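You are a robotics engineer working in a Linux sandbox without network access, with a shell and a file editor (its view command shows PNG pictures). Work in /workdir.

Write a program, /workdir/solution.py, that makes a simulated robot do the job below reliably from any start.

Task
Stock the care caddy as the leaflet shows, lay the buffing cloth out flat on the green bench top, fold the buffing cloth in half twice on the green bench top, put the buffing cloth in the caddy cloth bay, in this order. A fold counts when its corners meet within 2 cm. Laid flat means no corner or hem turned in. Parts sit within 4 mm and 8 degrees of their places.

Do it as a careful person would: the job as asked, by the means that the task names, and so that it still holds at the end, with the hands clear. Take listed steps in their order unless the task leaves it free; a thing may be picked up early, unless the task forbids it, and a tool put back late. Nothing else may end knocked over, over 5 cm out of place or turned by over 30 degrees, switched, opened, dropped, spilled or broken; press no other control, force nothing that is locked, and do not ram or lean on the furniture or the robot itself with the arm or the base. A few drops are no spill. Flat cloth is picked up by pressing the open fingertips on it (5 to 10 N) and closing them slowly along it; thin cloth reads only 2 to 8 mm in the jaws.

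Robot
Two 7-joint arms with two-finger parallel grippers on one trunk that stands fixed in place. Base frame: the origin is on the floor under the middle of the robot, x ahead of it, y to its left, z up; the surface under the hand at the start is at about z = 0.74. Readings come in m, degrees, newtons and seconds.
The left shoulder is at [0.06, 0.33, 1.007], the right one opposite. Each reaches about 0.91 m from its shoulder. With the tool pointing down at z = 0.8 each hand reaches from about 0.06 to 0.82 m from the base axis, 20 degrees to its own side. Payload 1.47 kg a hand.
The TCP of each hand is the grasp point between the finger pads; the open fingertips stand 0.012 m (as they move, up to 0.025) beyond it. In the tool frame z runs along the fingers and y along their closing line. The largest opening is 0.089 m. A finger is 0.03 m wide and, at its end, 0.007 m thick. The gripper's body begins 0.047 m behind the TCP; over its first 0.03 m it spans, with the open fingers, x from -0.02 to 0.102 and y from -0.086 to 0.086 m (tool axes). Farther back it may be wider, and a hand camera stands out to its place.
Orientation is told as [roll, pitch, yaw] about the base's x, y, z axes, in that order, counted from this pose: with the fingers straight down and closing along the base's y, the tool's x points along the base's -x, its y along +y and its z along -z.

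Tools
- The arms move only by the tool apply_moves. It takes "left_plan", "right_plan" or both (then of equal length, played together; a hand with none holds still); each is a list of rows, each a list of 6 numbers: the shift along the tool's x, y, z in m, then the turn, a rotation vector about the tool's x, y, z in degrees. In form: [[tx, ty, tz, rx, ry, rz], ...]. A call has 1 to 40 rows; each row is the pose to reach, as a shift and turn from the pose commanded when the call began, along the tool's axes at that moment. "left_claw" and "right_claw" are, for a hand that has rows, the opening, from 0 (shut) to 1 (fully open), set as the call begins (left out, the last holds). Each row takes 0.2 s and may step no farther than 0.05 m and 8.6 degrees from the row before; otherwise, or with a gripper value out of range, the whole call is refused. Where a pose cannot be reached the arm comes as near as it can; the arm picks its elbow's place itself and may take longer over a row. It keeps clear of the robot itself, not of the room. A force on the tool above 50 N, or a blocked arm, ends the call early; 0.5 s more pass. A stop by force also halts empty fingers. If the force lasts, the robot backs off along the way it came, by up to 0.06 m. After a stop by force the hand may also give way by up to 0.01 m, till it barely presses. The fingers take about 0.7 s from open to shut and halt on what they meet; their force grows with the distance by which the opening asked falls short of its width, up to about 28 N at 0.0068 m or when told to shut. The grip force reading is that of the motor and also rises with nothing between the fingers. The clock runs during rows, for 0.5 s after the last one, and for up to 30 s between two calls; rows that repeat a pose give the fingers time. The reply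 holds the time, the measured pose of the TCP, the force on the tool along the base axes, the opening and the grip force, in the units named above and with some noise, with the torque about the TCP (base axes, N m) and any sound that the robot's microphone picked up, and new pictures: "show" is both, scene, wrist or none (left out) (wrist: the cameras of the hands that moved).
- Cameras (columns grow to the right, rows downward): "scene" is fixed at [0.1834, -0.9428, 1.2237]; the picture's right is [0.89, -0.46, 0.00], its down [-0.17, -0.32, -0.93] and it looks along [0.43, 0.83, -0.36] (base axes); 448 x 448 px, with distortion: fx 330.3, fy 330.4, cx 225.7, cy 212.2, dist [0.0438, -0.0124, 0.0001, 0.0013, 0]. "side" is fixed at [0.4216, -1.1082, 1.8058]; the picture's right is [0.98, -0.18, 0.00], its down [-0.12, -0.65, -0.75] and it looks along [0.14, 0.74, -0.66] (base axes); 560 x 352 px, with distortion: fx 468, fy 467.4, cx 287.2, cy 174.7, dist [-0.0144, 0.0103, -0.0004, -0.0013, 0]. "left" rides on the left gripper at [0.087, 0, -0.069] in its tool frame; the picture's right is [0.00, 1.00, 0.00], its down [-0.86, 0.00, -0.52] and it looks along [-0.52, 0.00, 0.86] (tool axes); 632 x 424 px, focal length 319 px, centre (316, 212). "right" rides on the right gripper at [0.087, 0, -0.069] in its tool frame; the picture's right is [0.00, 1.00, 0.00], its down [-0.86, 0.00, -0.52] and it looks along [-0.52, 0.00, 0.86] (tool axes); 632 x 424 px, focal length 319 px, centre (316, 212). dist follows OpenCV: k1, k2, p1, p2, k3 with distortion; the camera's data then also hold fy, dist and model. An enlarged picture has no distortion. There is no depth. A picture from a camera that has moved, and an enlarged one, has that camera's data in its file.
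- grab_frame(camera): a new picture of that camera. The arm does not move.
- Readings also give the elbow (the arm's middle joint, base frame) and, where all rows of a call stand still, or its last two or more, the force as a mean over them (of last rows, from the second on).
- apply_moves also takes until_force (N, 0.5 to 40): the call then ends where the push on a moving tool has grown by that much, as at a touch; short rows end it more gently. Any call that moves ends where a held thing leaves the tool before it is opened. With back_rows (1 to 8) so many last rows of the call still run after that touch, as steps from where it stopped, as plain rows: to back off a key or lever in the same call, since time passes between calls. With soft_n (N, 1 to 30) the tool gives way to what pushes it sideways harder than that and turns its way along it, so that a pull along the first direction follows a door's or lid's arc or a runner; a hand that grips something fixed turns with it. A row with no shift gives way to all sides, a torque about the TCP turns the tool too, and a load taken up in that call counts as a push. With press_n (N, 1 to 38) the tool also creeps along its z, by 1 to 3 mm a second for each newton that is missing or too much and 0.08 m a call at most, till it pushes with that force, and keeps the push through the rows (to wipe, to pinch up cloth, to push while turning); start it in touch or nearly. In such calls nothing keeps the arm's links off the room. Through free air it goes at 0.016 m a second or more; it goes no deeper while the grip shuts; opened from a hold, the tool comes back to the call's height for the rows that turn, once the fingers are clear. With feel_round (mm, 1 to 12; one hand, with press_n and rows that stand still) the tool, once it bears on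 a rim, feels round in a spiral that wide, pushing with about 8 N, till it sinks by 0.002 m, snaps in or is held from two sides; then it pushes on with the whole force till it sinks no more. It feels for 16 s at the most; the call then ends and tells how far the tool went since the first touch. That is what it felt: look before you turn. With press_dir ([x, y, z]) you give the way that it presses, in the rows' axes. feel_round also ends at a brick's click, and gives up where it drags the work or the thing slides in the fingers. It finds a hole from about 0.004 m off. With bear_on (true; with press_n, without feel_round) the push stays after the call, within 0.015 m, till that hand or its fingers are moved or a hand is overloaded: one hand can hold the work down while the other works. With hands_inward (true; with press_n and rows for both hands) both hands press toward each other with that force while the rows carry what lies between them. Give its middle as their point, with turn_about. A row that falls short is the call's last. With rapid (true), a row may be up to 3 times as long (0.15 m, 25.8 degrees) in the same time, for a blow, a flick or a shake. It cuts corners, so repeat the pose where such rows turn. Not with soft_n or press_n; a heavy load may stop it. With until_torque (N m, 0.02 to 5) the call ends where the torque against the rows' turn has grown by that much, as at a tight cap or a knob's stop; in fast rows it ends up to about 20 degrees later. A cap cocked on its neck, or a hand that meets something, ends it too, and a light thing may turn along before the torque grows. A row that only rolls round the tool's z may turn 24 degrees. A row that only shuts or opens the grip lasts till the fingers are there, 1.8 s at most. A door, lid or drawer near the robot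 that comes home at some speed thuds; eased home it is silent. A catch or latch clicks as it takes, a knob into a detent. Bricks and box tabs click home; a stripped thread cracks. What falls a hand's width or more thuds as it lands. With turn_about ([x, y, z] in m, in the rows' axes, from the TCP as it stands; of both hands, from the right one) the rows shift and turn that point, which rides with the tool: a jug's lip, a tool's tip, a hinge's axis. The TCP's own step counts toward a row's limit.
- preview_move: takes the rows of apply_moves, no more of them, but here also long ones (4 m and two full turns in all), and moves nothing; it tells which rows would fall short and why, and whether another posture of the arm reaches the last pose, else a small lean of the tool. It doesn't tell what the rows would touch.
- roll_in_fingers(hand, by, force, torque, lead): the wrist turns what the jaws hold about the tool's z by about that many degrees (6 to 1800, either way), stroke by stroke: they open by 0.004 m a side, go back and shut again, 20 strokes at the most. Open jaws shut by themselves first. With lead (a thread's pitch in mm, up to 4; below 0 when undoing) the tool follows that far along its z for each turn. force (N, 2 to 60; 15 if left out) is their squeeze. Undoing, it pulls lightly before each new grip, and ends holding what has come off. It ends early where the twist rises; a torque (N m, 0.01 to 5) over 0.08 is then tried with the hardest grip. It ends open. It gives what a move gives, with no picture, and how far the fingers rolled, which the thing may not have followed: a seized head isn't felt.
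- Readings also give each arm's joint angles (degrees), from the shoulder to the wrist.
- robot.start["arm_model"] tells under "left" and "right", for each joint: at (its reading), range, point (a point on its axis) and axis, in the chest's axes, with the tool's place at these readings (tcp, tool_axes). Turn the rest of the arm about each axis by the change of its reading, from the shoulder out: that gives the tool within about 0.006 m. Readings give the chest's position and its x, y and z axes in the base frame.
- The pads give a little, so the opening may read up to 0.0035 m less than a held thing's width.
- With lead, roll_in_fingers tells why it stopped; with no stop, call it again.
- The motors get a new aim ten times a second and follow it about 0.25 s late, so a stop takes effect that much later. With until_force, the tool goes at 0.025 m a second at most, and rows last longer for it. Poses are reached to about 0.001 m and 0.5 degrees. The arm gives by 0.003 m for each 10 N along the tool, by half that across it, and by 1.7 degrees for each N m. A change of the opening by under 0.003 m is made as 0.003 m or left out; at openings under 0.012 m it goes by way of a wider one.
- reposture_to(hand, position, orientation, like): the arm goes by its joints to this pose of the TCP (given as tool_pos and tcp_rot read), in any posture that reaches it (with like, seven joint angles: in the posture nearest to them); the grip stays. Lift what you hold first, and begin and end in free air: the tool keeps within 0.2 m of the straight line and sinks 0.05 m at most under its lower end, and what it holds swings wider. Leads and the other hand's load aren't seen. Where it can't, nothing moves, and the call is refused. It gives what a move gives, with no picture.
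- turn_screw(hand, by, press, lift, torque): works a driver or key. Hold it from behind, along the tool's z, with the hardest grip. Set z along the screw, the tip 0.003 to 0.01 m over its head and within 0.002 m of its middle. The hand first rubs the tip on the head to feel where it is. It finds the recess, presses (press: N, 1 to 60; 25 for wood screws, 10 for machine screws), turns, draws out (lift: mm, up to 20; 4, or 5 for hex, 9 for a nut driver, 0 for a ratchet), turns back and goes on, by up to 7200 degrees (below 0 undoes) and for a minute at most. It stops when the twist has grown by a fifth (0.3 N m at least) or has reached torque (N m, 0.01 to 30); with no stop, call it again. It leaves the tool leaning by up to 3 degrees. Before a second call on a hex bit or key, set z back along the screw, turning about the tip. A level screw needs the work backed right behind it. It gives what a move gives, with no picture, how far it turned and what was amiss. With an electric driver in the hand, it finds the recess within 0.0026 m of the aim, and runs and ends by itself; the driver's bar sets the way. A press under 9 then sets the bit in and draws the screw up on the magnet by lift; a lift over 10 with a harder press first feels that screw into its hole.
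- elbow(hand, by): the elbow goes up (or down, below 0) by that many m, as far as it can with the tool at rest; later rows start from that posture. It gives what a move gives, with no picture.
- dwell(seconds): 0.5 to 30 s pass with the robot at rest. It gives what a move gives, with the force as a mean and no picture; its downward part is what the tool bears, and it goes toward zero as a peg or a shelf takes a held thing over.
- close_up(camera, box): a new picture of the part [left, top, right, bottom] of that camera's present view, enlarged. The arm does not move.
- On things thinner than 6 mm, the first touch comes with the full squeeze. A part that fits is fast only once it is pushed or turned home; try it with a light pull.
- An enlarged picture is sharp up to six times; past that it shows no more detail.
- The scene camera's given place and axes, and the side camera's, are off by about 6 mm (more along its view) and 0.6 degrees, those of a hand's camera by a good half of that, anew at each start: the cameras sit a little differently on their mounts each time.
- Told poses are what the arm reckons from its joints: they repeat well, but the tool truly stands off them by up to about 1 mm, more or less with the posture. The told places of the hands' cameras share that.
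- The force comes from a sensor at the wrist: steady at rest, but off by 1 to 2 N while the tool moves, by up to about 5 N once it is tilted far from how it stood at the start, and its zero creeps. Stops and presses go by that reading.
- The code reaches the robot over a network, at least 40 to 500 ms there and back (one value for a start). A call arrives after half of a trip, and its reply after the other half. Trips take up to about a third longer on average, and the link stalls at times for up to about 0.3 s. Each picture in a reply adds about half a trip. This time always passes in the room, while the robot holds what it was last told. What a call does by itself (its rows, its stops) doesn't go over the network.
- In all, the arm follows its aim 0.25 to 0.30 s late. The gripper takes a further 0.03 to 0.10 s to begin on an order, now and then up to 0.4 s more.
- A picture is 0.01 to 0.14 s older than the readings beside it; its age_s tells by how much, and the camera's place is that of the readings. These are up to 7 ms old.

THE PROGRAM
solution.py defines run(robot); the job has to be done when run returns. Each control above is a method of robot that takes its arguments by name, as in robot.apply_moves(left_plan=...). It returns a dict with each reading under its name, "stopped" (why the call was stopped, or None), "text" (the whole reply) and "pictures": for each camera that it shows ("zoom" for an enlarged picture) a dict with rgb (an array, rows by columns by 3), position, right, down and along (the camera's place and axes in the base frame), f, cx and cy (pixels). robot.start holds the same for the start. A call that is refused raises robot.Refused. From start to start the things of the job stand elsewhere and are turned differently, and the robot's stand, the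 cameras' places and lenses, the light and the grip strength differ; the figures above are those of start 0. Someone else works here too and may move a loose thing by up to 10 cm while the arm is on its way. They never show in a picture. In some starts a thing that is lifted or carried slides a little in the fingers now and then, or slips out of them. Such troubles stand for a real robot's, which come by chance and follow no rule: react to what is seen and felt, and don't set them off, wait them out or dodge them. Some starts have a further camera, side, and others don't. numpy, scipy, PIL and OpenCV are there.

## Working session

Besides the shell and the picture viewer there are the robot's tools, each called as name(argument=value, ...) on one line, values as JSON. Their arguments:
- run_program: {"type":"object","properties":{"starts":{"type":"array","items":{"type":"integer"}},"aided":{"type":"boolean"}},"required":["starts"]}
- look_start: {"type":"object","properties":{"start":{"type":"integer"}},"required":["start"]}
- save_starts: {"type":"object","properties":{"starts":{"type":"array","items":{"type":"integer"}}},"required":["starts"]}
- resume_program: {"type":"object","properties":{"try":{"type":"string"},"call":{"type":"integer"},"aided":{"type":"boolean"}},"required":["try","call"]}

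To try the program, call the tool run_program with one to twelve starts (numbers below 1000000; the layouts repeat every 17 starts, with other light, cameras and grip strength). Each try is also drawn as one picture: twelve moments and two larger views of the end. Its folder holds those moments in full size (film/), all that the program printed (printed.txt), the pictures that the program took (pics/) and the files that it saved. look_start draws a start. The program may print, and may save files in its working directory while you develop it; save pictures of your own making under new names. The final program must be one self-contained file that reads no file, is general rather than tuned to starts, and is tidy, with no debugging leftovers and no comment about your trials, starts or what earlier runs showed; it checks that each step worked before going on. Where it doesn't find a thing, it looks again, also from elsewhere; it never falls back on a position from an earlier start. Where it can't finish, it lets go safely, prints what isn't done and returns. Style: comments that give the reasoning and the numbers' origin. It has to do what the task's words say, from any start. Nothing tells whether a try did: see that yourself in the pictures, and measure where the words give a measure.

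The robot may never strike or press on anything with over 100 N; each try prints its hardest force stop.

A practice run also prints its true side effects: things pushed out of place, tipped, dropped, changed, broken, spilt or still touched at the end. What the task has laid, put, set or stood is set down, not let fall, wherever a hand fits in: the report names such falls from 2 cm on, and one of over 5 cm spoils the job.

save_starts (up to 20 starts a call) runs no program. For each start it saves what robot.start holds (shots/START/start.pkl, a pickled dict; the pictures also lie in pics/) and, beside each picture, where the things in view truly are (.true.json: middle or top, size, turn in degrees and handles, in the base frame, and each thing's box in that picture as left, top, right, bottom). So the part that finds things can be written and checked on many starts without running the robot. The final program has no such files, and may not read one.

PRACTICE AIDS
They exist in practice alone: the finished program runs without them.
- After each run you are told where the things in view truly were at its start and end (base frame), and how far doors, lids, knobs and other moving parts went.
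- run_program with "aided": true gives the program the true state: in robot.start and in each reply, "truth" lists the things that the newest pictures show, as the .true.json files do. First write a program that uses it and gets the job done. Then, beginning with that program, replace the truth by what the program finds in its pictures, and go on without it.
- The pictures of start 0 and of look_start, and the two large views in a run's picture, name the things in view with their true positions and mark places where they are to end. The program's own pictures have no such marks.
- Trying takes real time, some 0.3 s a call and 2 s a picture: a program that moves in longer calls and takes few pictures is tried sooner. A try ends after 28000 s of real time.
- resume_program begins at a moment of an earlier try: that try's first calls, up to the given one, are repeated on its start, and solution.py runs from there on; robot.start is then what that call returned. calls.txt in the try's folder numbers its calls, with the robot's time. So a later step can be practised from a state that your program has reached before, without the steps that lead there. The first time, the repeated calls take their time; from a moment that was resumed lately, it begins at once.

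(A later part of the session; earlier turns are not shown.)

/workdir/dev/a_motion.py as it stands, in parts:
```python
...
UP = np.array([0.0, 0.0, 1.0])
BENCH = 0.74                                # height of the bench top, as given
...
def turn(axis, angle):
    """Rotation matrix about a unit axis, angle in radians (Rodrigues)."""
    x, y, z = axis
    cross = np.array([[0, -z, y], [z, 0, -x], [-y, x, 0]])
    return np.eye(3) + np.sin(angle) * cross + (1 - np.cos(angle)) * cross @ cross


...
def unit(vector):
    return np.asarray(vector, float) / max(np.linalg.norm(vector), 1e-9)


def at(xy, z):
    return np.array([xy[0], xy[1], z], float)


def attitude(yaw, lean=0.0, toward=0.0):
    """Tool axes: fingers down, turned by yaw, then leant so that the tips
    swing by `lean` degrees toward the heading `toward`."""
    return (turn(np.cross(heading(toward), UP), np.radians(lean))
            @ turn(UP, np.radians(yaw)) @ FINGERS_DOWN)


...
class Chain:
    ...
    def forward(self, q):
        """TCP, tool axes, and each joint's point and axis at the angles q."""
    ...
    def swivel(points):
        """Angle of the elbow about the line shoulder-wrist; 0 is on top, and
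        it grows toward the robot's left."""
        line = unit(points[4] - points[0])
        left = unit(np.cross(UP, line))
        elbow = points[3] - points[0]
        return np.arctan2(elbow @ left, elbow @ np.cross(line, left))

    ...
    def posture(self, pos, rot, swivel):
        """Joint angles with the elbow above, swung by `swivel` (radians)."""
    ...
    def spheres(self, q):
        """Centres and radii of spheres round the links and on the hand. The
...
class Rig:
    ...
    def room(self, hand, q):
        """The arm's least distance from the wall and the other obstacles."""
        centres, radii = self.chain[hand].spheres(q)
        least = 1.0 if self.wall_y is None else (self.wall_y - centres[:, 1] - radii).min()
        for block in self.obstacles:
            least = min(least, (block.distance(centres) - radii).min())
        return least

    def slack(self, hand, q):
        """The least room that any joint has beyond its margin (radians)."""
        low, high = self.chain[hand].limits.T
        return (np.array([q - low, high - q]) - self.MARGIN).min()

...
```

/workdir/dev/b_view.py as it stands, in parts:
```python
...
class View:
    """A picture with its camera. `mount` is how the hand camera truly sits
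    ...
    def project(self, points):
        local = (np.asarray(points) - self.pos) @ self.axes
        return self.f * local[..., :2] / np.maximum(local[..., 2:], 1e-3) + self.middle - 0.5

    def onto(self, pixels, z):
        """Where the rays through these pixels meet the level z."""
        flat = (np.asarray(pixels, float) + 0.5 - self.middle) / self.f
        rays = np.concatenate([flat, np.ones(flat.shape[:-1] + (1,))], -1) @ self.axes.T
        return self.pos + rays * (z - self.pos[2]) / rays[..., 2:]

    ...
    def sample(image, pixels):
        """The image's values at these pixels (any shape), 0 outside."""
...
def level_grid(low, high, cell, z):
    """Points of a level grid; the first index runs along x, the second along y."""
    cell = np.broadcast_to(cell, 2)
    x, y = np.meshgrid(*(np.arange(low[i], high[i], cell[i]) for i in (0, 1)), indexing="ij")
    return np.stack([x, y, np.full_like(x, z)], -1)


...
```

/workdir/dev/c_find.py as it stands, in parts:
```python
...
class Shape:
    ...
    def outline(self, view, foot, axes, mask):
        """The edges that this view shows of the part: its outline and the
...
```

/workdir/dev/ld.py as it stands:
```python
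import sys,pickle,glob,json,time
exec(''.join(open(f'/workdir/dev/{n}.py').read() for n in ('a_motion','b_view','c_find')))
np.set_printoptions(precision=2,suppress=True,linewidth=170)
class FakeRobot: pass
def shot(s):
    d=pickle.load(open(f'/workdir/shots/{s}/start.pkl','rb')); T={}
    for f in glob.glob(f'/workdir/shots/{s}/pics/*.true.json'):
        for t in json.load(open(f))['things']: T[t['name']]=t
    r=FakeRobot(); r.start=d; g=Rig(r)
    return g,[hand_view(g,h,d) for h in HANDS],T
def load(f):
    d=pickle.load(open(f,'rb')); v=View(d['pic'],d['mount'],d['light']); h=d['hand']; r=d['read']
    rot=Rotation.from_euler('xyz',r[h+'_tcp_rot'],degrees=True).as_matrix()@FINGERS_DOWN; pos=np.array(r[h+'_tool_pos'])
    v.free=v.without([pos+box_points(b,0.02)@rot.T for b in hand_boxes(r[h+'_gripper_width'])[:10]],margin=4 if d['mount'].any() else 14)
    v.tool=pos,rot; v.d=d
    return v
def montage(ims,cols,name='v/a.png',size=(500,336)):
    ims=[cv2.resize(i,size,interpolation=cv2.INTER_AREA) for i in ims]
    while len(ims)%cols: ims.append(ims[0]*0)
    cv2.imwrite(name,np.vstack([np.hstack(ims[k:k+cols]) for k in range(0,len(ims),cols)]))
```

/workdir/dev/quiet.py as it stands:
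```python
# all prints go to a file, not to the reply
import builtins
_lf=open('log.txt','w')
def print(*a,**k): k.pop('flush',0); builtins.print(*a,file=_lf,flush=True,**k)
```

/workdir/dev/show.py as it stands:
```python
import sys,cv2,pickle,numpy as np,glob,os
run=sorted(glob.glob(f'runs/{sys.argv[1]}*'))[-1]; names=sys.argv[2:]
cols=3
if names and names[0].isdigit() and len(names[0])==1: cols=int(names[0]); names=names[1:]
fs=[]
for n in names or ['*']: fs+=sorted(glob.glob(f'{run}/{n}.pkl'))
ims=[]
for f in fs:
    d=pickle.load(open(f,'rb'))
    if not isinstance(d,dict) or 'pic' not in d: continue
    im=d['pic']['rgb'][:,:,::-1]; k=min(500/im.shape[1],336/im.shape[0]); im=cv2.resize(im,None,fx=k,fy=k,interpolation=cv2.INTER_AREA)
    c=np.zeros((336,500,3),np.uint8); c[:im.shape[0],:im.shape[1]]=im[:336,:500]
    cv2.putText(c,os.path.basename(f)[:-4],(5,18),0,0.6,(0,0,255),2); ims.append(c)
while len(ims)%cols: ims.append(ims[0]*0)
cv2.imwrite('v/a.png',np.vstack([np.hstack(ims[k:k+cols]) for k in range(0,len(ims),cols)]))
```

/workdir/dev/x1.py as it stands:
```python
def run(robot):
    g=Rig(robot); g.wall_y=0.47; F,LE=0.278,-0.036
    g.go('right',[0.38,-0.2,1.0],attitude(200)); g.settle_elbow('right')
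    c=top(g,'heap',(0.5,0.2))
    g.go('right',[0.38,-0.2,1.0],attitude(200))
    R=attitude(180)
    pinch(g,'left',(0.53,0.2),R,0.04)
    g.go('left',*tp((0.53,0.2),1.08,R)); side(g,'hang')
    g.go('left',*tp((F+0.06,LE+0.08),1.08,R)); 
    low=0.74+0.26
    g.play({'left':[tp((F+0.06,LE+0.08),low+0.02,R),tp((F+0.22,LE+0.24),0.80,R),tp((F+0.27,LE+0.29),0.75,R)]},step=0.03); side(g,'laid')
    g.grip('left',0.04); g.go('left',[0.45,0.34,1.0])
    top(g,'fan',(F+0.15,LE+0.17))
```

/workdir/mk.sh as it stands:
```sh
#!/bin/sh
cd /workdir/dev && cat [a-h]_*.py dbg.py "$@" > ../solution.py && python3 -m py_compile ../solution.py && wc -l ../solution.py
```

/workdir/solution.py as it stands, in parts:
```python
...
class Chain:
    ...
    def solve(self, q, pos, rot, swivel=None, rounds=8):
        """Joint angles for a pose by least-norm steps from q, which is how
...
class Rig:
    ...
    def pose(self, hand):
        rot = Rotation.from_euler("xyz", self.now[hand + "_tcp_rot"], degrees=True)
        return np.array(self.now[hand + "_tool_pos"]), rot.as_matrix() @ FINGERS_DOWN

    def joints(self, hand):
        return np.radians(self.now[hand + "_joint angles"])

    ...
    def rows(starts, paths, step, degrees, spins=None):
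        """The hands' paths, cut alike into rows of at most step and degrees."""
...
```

View /workdir/v/a.png

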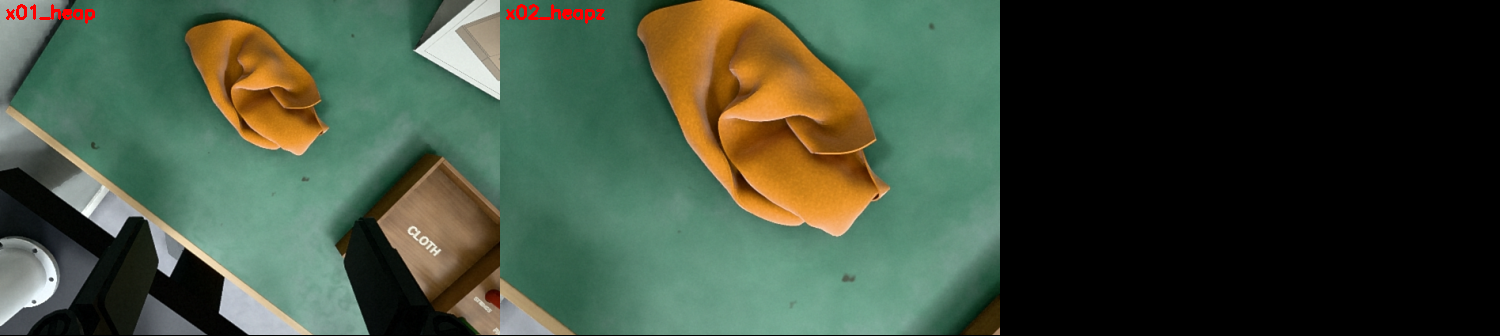

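```bash
cd /workdir; cat > dev/t_l.py <<'E'
exec(open('/workdir/dev/ld.py').read())
g,V,T=shot(0); g.wall_y=0.477; ch=g.chain['left']; print(np.degrees(ch.limits).T, ch.points)
q=np.radians([-63,-10,73,131,13,52,2]); c,r=ch.spheres(q); print((c[:9,1]+r[:9]),np.degrees(ch.swivel(ch.forward(q)[2])), ch.forward(q)[2][3])
d=pickle.load(open('/workdir/runs/016_start0/p115r.pkl','rb'))['read']; q=np.radians(d['left_joint angles']); print(d['left_joint angles'],d['left_tool_pos'],np.degrees(ch.swivel(ch.forward(q)[2])),g.room('left',q))
for sw in (-30,-45,-60):
  print('swivel',sw)
  for z in (0.765,1.1):
    for y in (0.35,0.2,0.05,-0.13):
        row=[]
        for x in (0.3,0.4,0.5,0.6,0.7):
            q=ch.posture(np.array([x,y,z]),attitude(180),np.radians(sw))
            row.append('   --    ' if q is None else '%4.0f/%4.0f'%(g.room('left',q)*1e3,np.degrees(g.slack('left',q))))
        print(z,y,*row,sep='  ')
E
python3 dev/t_l.py
```

```text
[[-175. -116. -175.   -3. -175.  -95. -175.]
 [ 175.  118.  175.  181.  175.  178.  175.]] [[ 0.06  0.33  1.01]
 [ 0.06  0.33  1.01]
 [-0.01  0.39  1.29]
 [ 0.04  0.37  1.3 ]
 [ 0.36  0.22  1.3 ]
 [ 0.36  0.22  1.3 ]
 [ 0.42  0.19  1.2 ]]
[0.32 0.39 0.33 0.35 0.3  0.33 0.26 0.29 0.29] -10.30800271358037 [0.09 0.28 1.3 ]
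[-45.7, -43.8, 32.7, 142.1, 22.5, 77.4, -25.7] [0.3587, 0.3471, 1.0006] -32.7248051229739 0.055648052118720925
swivel -30
0.765  0.35    53/   0    53/  20    53/  39    53/  24    53/   8
0.765  0.2   181/   7   203/  24   203/  42   203/  29   172/  19
0.765  0.05   214/  25   249/  39   255/  33   244/  24   205/  16
0.765  -0.13   278/  33   302/  27   300/  21   271/  15     --    
1.1  0.35    53/  39    53/  52    53/  69    53/  30     --    
1.1  0.2    72/  43   124/  55   145/  73   141/  39     --    
1.1  0.05    88/  56   140/  69   170/  59   170/  26     --    
1.1  -0.13   191/  61   220/  39     --         --         --    
swivel -45
0.765  0.35    53/   2    53/  21    53/  41    53/  34    53/  16
0.765  0.2   203/   8   203/  26   203/  45   203/  43   203/  27
0.765  0.05   247/  27   296/  41   304/  47   287/  39   232/  28
0.765  -0.13   300/  47   333/  42   331/  36   291/  27     --    
1.1  0.35    53/  40    53/  53    53/  69    53/  35     --    
1.1  0.2   131/  43   183/  56   198/  70   180/  45     --    
1.1  0.05   136/  57   188/  69   211/  63   193/  29     --    
1.1  -0.13   218/  63   244/  46     --         --         --    
swivel -60
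0.765  0.35    53/   3    53/  22    53/  42    53/  39    53/  21
0.765  0.2   203/   9   203/  27   203/  42   203/  38   203/  32
0.765  0.05   273/  28   334/  42   345/  40   324/  35   257/  27
0.765  -0.13   317/  40   357/  37   357/  34   309/  25     --    
1.1  0.35    53/  41    53/  54    53/  59    53/  35     --    
1.1  0.2   191/  44   203/  55   203/  59   203/  46     --    
1.1  0.05   186/  55   236/  59   251/  59   216/  28     --    
1.1  -0.13   248/  59   270/  45     --         --         --    
```

```bash
cd /workdir; cat > dev/t_l2.py <<'E'
exec(open('/workdir/dev/ld.py').read())
g,V,T=shot(0); g.wall_y=0.47; ch=g.chain['left']
d=pickle.load(open('/workdir/runs/016_start0/p115r.pkl','rb'))['read']; g.now=d; q=g.joints('left')
for p,r in g.rows({'left':g.pose('left')},{'left':[(np.array([0.53,0.2,0.864]),attitude(180))]},0.04,10.)['left']:
    q=ch.solve(q,p,r); c,rr=ch.spheres(q); print(p,np.degrees(q).round(),np.degrees(ch.swivel(ch.forward(q)[2])).round(),round(g.room('left',q),3),np.argmax(c[:,1]+rr))
E
python3 dev/t_l2.py; grep -n "def run" -A6 runs/017*/solution.py | tail -8; cat runs/017*/calls.txt | tail -8
```

```text
[0.38 0.33 0.98] [-46. -39.  39. 141.  24.  73. -22.] -32.0 0.07 96
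[0.41 0.31 0.96] [-48. -34.  45. 140.  25.  68. -18.] -29.0 0.091 96
[0.43 0.28 0.94] [-50. -28.  52. 137.  24.  63. -13.] -26.0 0.112 96
[0.46 0.26 0.92] [-55. -21.  61. 134.  21.  58.  -7.] -20.0 0.117 1
[0.48 0.24 0.9 ] [-63. -10.  73. 131.  13.  53.   2.] -11.0 0.081 1
[0.51 0.22 0.88] [-52.  10.  67. 127. -12.  50.  23.] 10.0 -0.0 1
[0.53 0.2  0.86] [-42.  22.  61. 121. -25.  51.  33.] 19.0 -0.026 1
1642:def run(robot):
1643-    g=Rig(robot); g.wall_y=0.47; F,LE=0.278,-0.036
1644-    g.go('right',[0.38,-0.2,1.0],attitude(200)); g.settle_elbow('right')
1645-    c=top(g,'heap',(0.5,0.2))
1646-    g.go('right',[0.38,-0.2,1.0],attitude(200))
1647-    R=attitude(180)
1648-    pinch(g,'left',(0.53,0.2),R,0.04)
115 211.2 s grab_frame
116 213.4 s apply_moves
117 214.9 s reposture_to
118 216.1 s apply_moves
119 219.3 s apply_moves
120 219.9 s grab_frame
121 220.6 s close_up
122 224.1 s apply_moves
```

```bash
cd /workdir; cat > dev/t_l3.py <<'E'
exec(open('/workdir/dev/ld.py').read())
g,V,T=shot(0); g.wall_y=0.477; ch=g.chain['left']; rng=np.random.default_rng(0)
def rp(): return np.array([rng.uniform(0.32,0.68),rng.uniform(0.0,0.34),rng.choice([0.77,0.77,0.9,1.08])]),attitude(rng.uniform(60,300))
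for sw in (-30,-45,-55,-65,-80):
    out=[]; rng=np.random.default_rng(0)
    for k in range(60):
        a=rp(); q=ch.posture(*a,np.radians(sw))
        if q is None: continue
        S=[];Rm=[];J=[];E=[]
        for j in range(3):
            b=rp()
            for p,r in g.rows({'left':a},{'left':[b]},0.04,10.)['left']:
                q2=ch.solve(q,p,r)
                if q2 is None: break
                q=q2; P=ch.forward(q)[2]; S.append(np.degrees(ch.swivel(P))); c,rr=ch.spheres(q); Rm.append((0.477-c[:8,1]-rr[:8]).min()); J.append(np.degrees(q[1])); E.append(P[3,1])
            a=b
        if S: out.append((max(S),min(S),min(Rm),max(J),min(E)))
    print(sw,np.percentile(out,[0,10,50,90,100],axis=0).T.round(2).tolist())
E
python3 dev/t_l3.py
```

```text
-30 [[-32.84, -30.27, -12.89, 27.73, 43.04], [-102.88, -63.95, -36.07, -27.17, -25.49], [-0.14, -0.05, 0.1, 0.16, 0.19], [-43.0, -29.68, -15.63, 30.07, 54.62], [0.04, 0.08, 0.14, 0.19, 0.24]]
-45 [[-47.36, -46.44, -31.82, -7.23, 76.22], [-109.27, -77.15, -53.86, -42.64, -40.79], [-0.19, 0.08, 0.12, 0.19, 0.21], [-53.99, -44.55, -32.86, -6.6, 76.12], [0.03, 0.05, 0.1, 0.13, 0.16]]
-55 [[-57.81, -56.51, -44.2, -20.77, 0.45], [-112.72, -83.4, -62.63, -53.21, -51.58], [0.04, 0.09, 0.13, 0.2, 0.23], [-61.68, -54.43, -43.29, -21.64, 3.43], [0.03, 0.04, 0.08, 0.1, 0.13]]
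-65 [[-67.91, -66.47, -56.88, -35.78, 1.03], [-115.94, -90.96, -71.28, -63.63, -62.53], [0.03, 0.09, 0.14, 0.21, 0.26], [-69.49, -59.88, -51.17, -34.0, 3.55], [0.03, 0.04, 0.06, 0.08, 0.11]]
-80 [[-82.79, -81.28, -75.03, -60.81, 3.27], [-120.63, -102.89, -83.64, -79.18, -78.73], [0.02, 0.09, 0.14, 0.22, 0.28], [-79.99, -76.18, -62.03, -50.85, 4.76], [0.03, 0.03, 0.04, 0.06, 0.07]]
```

```bash
cd /workdir; sed -i "s/^    g=Rig(robot); g.wall_y=0.47; F,LE=0.278,-0.036/&\n    g.SWIVEL['left']=np.radians(-52); g.settle_elbow('left')/" dev/x1.py; ./mk.sh quiet.py x0.py x1.py
```

```text
1655 ../solution.py
```

resume_program(try="016_start0", call=115, aided=true)

```text
start 0: the program ran to its end; ended at 259 s after 25 calls; force stops 0; side effects: none; picture: runs/018_start0/film.png
truly, at the start (base frame, m): guitar polish bottle middle [0.393, -0.368, 0.796], turned -91.0 degrees; lemon oil bottle middle [0.301, -0.284, 0.789], turned 161.0 degrees; fret paste tin middle [0.343, -0.108, 0.753], turned 46.0 degrees; string cleaner stick middle [0.376, -0.269, 0.78], turned 45.0 degrees; fret eraser middle [0.445, 0.059, 0.754], turned -123.0 degrees; dusting brush middle [0.466, -0.008, 0.79], turned -83.0 degrees; buffing cloth middle [0.529, 0.203, 0.759], its own corners [[0.486, 0.209, 0.741], [0.553, 0.142, 0.741], [0.571, 0.149, 0.801], [0.549, 0.329, 0.742]], 25% lying open; green bench top top [0.678, 0.035, 0.74], turned 90.0 degrees; caddy cloth bay top [0.532, -0.136, 0.746], turned 90.0 degrees; care caddy middle [0.532, -0.202, 0.757], turned -90.0 degrees
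truly, at the end (base frame, m): guitar polish bottle middle [0.599, -0.329, 0.804], turned -91.0 degrees; lemon oil bottle middle [0.597, -0.262, 0.797], turned -161.0 degrees; fret paste tin middle [0.533, -0.33, 0.775], turned 36.0 degrees; string cleaner stick middle [0.537, -0.261, 0.788], turned 44.0 degrees; fret eraser middle [0.466, -0.328, 0.774], turned -90.0 degrees; dusting brush middle [0.472, -0.26, 0.798], turned -83.0 degrees; buffing cloth middle [0.524, 0.241, 0.754], its own corners [[0.546, 0.225, 0.741], [0.536, 0.144, 0.741], [0.575, 0.207, 0.753], [0.467, 0.207, 0.748]], 24% lying open; green bench top top [0.678, 0.035, 0.74], turned 90.0 degrees; caddy cloth bay top [0.532, -0.136, 0.746], turned 90.0 degrees
```

```bash
cd /workdir; cat runs/018*/log.txt; python3 dev/show.py 018 3 'x*'
```

```text
heap  cloth [[0.486, 0.209, 0.741], [0.553, 0.142, 0.741], [0.571, 0.149, 0.801], [0.549, 0.329, 0.742]] 0.25 0.801
#11 touch t=231.3 rt=19 l p=[0.5312, 0.1998, 0.7734] F=[0.0, 0.2, 2.1] w=0.04 g=0.0 sw=-48
#12 press t=233.1 rt=23 l p=[0.5315, 0.2001, 0.7722] F=[-0.5, -0.1, 5.1] w=0.0405 g=0.7 sw=-48
#13 shut t=235.9 rt=34 l p=[0.5321, 0.199, 0.7742] F=[0.1, -0.5, 6.1] w=0.0071 g=17.2 sw=-48
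hang  cloth [[0.518, 0.222, 0.992], [0.527, 0.157, 0.958], [0.542, 0.161, 1.06], [0.523, 0.253, 0.909]] 0.14 1.097
laid  cloth [[0.543, 0.227, 0.741], [0.527, 0.144, 0.747], [0.555, 0.214, 0.759], [0.464, 0.205, 0.746]] 0.19 0.791
fan  cloth [[0.546, 0.225, 0.741], [0.536, 0.144, 0.741], [0.575, 0.207, 0.753], [0.467, 0.207, 0.748]] 0.24 0.788
```

View /workdir/v/a.png

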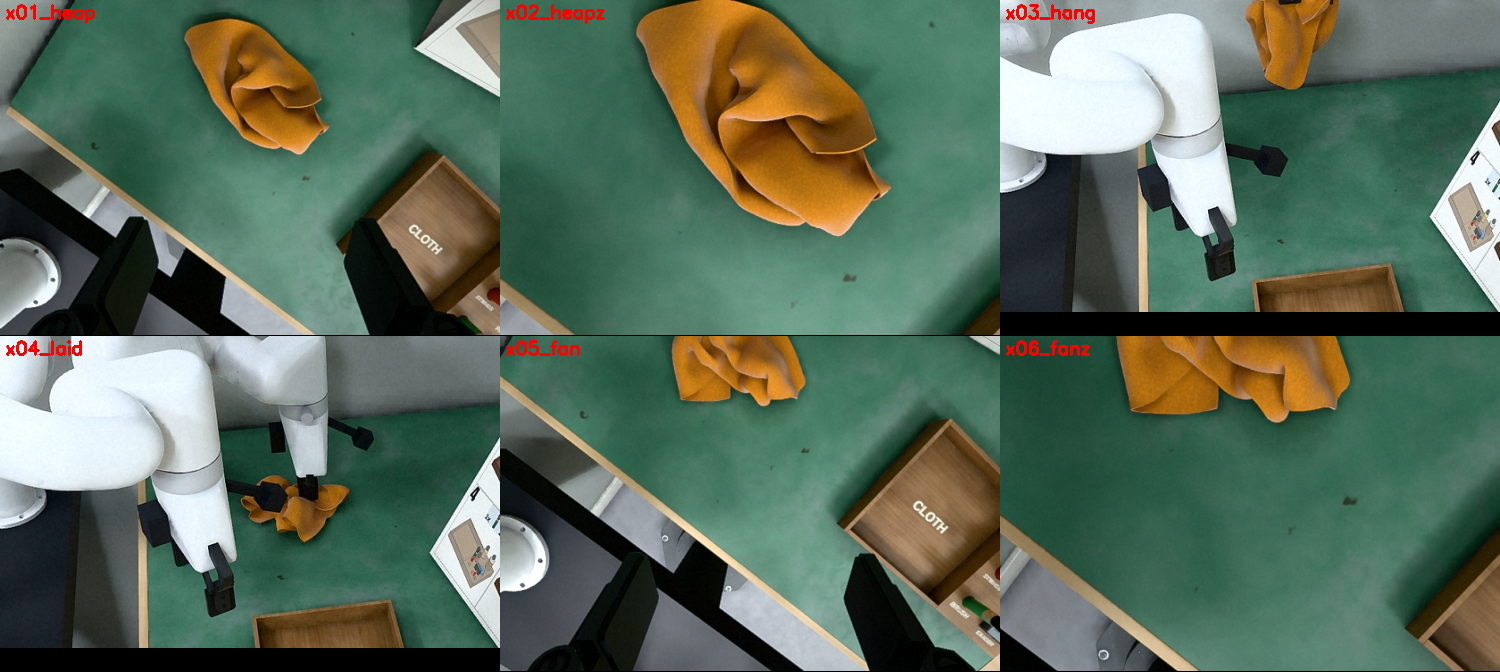

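```bash
cd /workdir; cat > dev/f_cloth.py <<'E'


# ---------------------------------------------------------------------------
# The cloth as seen from above
# ---------------------------------------------------------------------------
SIDE = 0.25         # the cloth is a square of this side


def cross2(a, b):
    return a[..., 0] * b[..., 1] - a[..., 1] * b[..., 0]


class Tip:
    """A point that sticks out of the outline. `inward` halves its angle, and
    `merit` is near 1 for one of the cloth's own corners that lies flat and alone."""

    def __init__(self, point, inward, angle, merit):
        self.point, self.inward, self.angle, self.merit = point, inward, angle, merit


class Outline:
    """The cloth's outline on the level z: `points` run round it 1 mm apart, counter-clockwise."""

    CELL = 0.001

    def __init__(self, view, pixels, z):
        self.view, self.pixels, self.z = view, pixels, z
        rim = max(cv2.findContours(pixels, cv2.RETR_EXTERNAL, cv2.CHAIN_APPROX_NONE)[0], key=len)[:, 0]
        self.whole = view.sample(cv2.erode(view.free, np.ones((5, 5)), borderValue=0), rim).min() > 0.5
        points = ndimage.gaussian_filter1d(view.onto(rim, z)[:, :2], 1.0, axis=0, mode="wrap")
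        self.area = cross2(points, np.roll(points, -1, 0)).sum() / 2
        points, self.area = points[::1 if self.area > 0 else -1], abs(self.area)
        closed = np.vstack([points, points[:1]])
        run = np.r_[0, np.cumsum(np.linalg.norm(np.diff(closed, axis=0), axis=1))]
        steps = np.arange(0, run[-1], self.CELL)
        self.points = np.stack([np.interp(steps, run, closed[:, i]) for i in (0, 1)], 1)
        self.middle = at((self.points.min(0) + self.points.max(0)) / 2, z)

    @staticmethod
    def paint(view, mask):
        """The cloth's pixels, or None. Its rounded edges shine pale, so the
        orange is grown by a little into whatever is redder than green."""
        red, green = view.smooth[..., 0], view.smooth[..., 1]
        orange = (view.hue > 14) & (view.hue < 40) & (view.saturation > 0.52) & (mask > 0.5)
        orange = cv2.morphologyEx(orange.astype(np.uint8), cv2.MORPH_OPEN, np.ones((3, 3)))
        reach = 2 * int(view.f / 110) + 1
        pixels = cv2.dilate(orange, np.ones((reach, reach))) & (red > 1.1 * green) & (mask > 0.5)
        count, labels, stats, _ = cv2.connectedComponentsWithStats(pixels)
        if count < 2 or stats[1:, cv2.CC_STAT_AREA].max() < (view.f / 15) ** 2:
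            return None
        return ndimage.binary_fill_holes(labels == 1 + np.argmax(stats[1:, cv2.CC_STAT_AREA])).astype(np.uint8)

    def covers(self, points):
        return self.view.sample(self.pixels.astype(np.float32), self.view.project(points))

    def tips(self):
        """Every bulge of the outline. An own corner has straight hems that meet sharply at a
        right angle, and no crease close by; where a fold ends, the outline is rounded."""
        points, count = self.points, len(self.points)
        back, ahead = np.roll(points, 9, 0) - points, np.roll(points, -9, 0) - points
        angles = np.degrees(np.arctan2(cross2(ahead, back), (ahead * back).sum(1))) % 360
        sharpest = (angles == ndimage.minimum_filter1d(angles, 17, mode="wrap")) & (angles < 152)
        edges, tips = self.view.edges() * self.view.f / 319, []
        inner = cv2.erode(self.pixels, np.ones((2 * int(self.view.f / 130) + 1,) * 2)).astype(np.float32)
        for i in np.flatnonzero(sharpest):
            ways, feet, bends = [], [], []
            for sense in (1, -1):
                hem = points[(i + sense * np.arange(3, 20)) % count]
                _, spread, axes = np.linalg.svd(hem - hem.mean(0))
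                ways.append(axes[0] * np.sign(axes[0] @ (hem[-1] - hem[0])))
                feet.append(hem.mean(0))
                bends.append(spread[1] / np.sqrt(len(hem)))
            angle = np.degrees(np.arctan2(cross2(*ways), ways[0] @ ways[1])) % 360
            inward = at(turn(UP, np.radians(angle / 2))[:2, :2] @ ways[0], 0)
            meet = feet[0] + ways[0] * cross2(feet[1] - feet[0], ways[1]) / max(cross2(*ways), 0.2)
            blunt = np.linalg.norm(points - meet, axis=1).min()
            patch = self.view.project(at(points[i], self.z) + 0.018 * inward
                                      + level_grid((-0.016, -0.016), (0.016, 0.016), 0.001, 0))
            seen = self.view.sample(inner, patch)
            creased = ((self.view.sample(edges, patch) > 0.03) * seen).sum() / max(seen.sum(), 100)
            merit = np.exp(-((angle - 90) / 25) ** 2 - (max(blunt - 0.0012, 0) / 0.0015) ** 2
                           - (max(bends) / 0.0008) ** 2 - (creased / 0.15) ** 2)
            tip = Tip(at(meet if blunt < 0.003 else points[i], self.z), inward, angle, merit)
            tip.info = blunt, max(bends), creased
            tips.append(tip)
        return tips

    def quadrangle(self):
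        """The four corners of the quadrangle that follows the outline best, in its
        order, and how far from it the outline strays at most."""
        hull = cv2.convexHull(self.points.astype(np.float32))
        corners = cv2.boxPoints(cv2.minAreaRect(hull)).astype(float)
        corners = corners[::1 if cross2(corners[1] - corners[0], corners[2] - corners[1]) > 0 else -1]
        for _ in range(3):
            ways = np.array([unit(b - a) for a, b in zip(corners, np.roll(corners, -1, 0))])
            nearest = np.argmin(np.abs(cross2(ways, self.points[:, None] - corners)), 1)
            if np.bincount(nearest, minlength=4).min() < 20:
                return np.c_[corners, np.full(4, self.z)], 1.0
            lines = [cv2.fitLine(self.points[nearest == k].astype(np.float32) * 1000, cv2.DIST_HUBER, 0, 0.01, 0.01)[:, 0]
                     for k in range(4)]
            corners = np.array([a[2:] + a[:2] * cross2(b[2:] - a[2:], b[:2]) / cross2(a[:2], b[:2])
                                for a, b in zip(np.roll(lines, 1, 0), lines)], float) / 1000
        ways = np.array([unit(b - a) for a, b in zip(corners, np.roll(corners, -1, 0))])
        stray = np.abs(cross2(ways, self.points[:, None] - corners)).min(1).max()
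        missing = np.linalg.norm(self.points[:, None] - corners, axis=2).min(0).max()
        return np.c_[corners, np.full(4, self.z)], max(stray, missing)
E
cat >> dev/ld.py <<'E'
exec(open('/workdir/dev/f_cloth.py').read())
def draw_outline(v,o,truth=None,size=500,span=0.42,c=None,marks=()):
    c=o.middle if c is None else c; k=size/span
    G=np.stack(np.meshgrid(c[0]+(size/2-np.arange(size))/k,c[1]+(size/2-np.arange(size))/k,indexing='ij'),-1); G=np.dstack([G,np.full((size,size),c[2])])
    im=np.ascontiguousarray(v.sample(v.rgb,v.project(G))[:,:,::-1]); P=lambda p:(int(round(size/2-(p[1]-c[1])*k)),int(round(size/2-(p[0]-c[0])*k)))
    if o is not None:
        for p in o.points[::4]: cv2.circle(im,P(p),0,(255,255,255),-1)
        for t in o.tips():
            cv2.line(im,P(t.point),P(t.point-0.012*t.inward),(0,0,255),1); cv2.putText(im,'%.2f'%t.merit if t.merit>0.02 else '',P(t.point-0.022*t.inward+(0,0.012,0)),0,0.42,(0,255,255),1)
    for i,p in enumerate(truth if truth is not None else []):
        q=v.onto(v.project(np.array(p)),c[2]); cv2.circle(im,P(q),5,(255,0,0),1); cv2.putText(im,str(i),(P(q)[0]+5,P(q)[1]+14),0,0.45,(255,0,0),1)
    for p in marks: cv2.drawMarker(im,P(p),(255,0,255),cv2.MARKER_CROSS,10,2)
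    return im
E
cat > dev/t_o.py <<'E'
exec(open('/workdir/dev/ld.py').read())
out=[]
for n in ('006_start14/a0','006_start14/a0z','008_start14/a7','008_start14/a7z','018_start0/x01_heap','018_start0/x02_heapz'):
    d=pickle.load(open(f'runs/{n}.pkl','rb')); v=View(d['pic']); m=v.free.copy()
    if n[-1]!='z': m[:,430:]=0; m[300:]=0
    o=Outline(v,Outline.paint(v,m),BENCH+0.002); print(n,o.area,o.whole,[(round(t.angle),*np.round(np.array(t.info)*[1e3,1e3,1],2).tolist()) for t in o.tips()])
    out.append(draw_outline(v,o,d.get('truth',{}).get('buffing cloth',{}).get('own_corners'),span=0.3))
montage(out,3,size=(500,500))
E
python3 dev/t_o.py
```

```text
006_start14/a0 0.020195939928292418 True [(99, 1.25, 0.32, 0.68), (106, 2.06, 0.45, 0.89), (107, 0.88, 0.18, 0.9), (151, 0.3, 0.96, 0.87), (106, 1.89, 0.37, 0.95), (138, 0.53, 0.81, 0.96), (105, 2.33, 0.5, 0.96), (97, 2.35, 0.41, 0.95)]
006_start14/a0z 0.020285727892503116 True [(94, 1.25, 0.37, 0.95), (102, 2.41, 0.38, 0.97), (103, 0.72, 0.21, 0.97), (160, 0.16, 1.15, 0.95), (97, 2.21, 0.37, 0.96), (138, 0.68, 0.81, 0.95), (104, 2.53, 0.57, 0.96), (99, 1.75, 0.43, 0.97)]
008_start14/a7 0.032048211614311234 True [(144, 0.4, 0.87, 0.68), (119, 0.2, 1.23, 0.91), (103, 1.77, 0.18, 0.87), (120, 0.06, 1.29, 0.99), (75, 4.17, 0.69, 1.0), (92, 3.15, 0.28, 0.99), (171, 0.2, 0.72, 0.93), (178, 3.92, 0.95, 0.97), (140, 0.38, 0.31, 0.85), (96, 0.93, 0.42, 0.98), (141, 0.13, 1.08, 0.87)]
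008_start14/a7z 0.029692313808983968 False [(142, 0.25, 1.19, 0.95), (103, 0.28, 1.3, 0.98), (98, 1.41, 0.15, 0.97), (95, 0.3, 1.19, 0.99), (105, 0.62, 0.02, 1.0), (135, 0.64, 0.33, 0.97), (93, 1.27, 0.24, 0.97), (142, 0.05, 1.24, 0.98)]
018_start0/x01_heap 0.02337158700912477 True [(112, 1.61, 0.61, 0.57), (112, 1.85, 0.53, 0.85), (73, 2.66, 0.33, 0.97), (129, 0.48, 1.34, 0.76)]
018_start0/x02_heapz 0.023291356353664555 False [(111, 1.88, 0.54, 0.82), (103, 2.4, 0.27, 0.93), (74, 1.75, 0.47, 0.99), (132, 0.16, 1.52, 0.89)]
```

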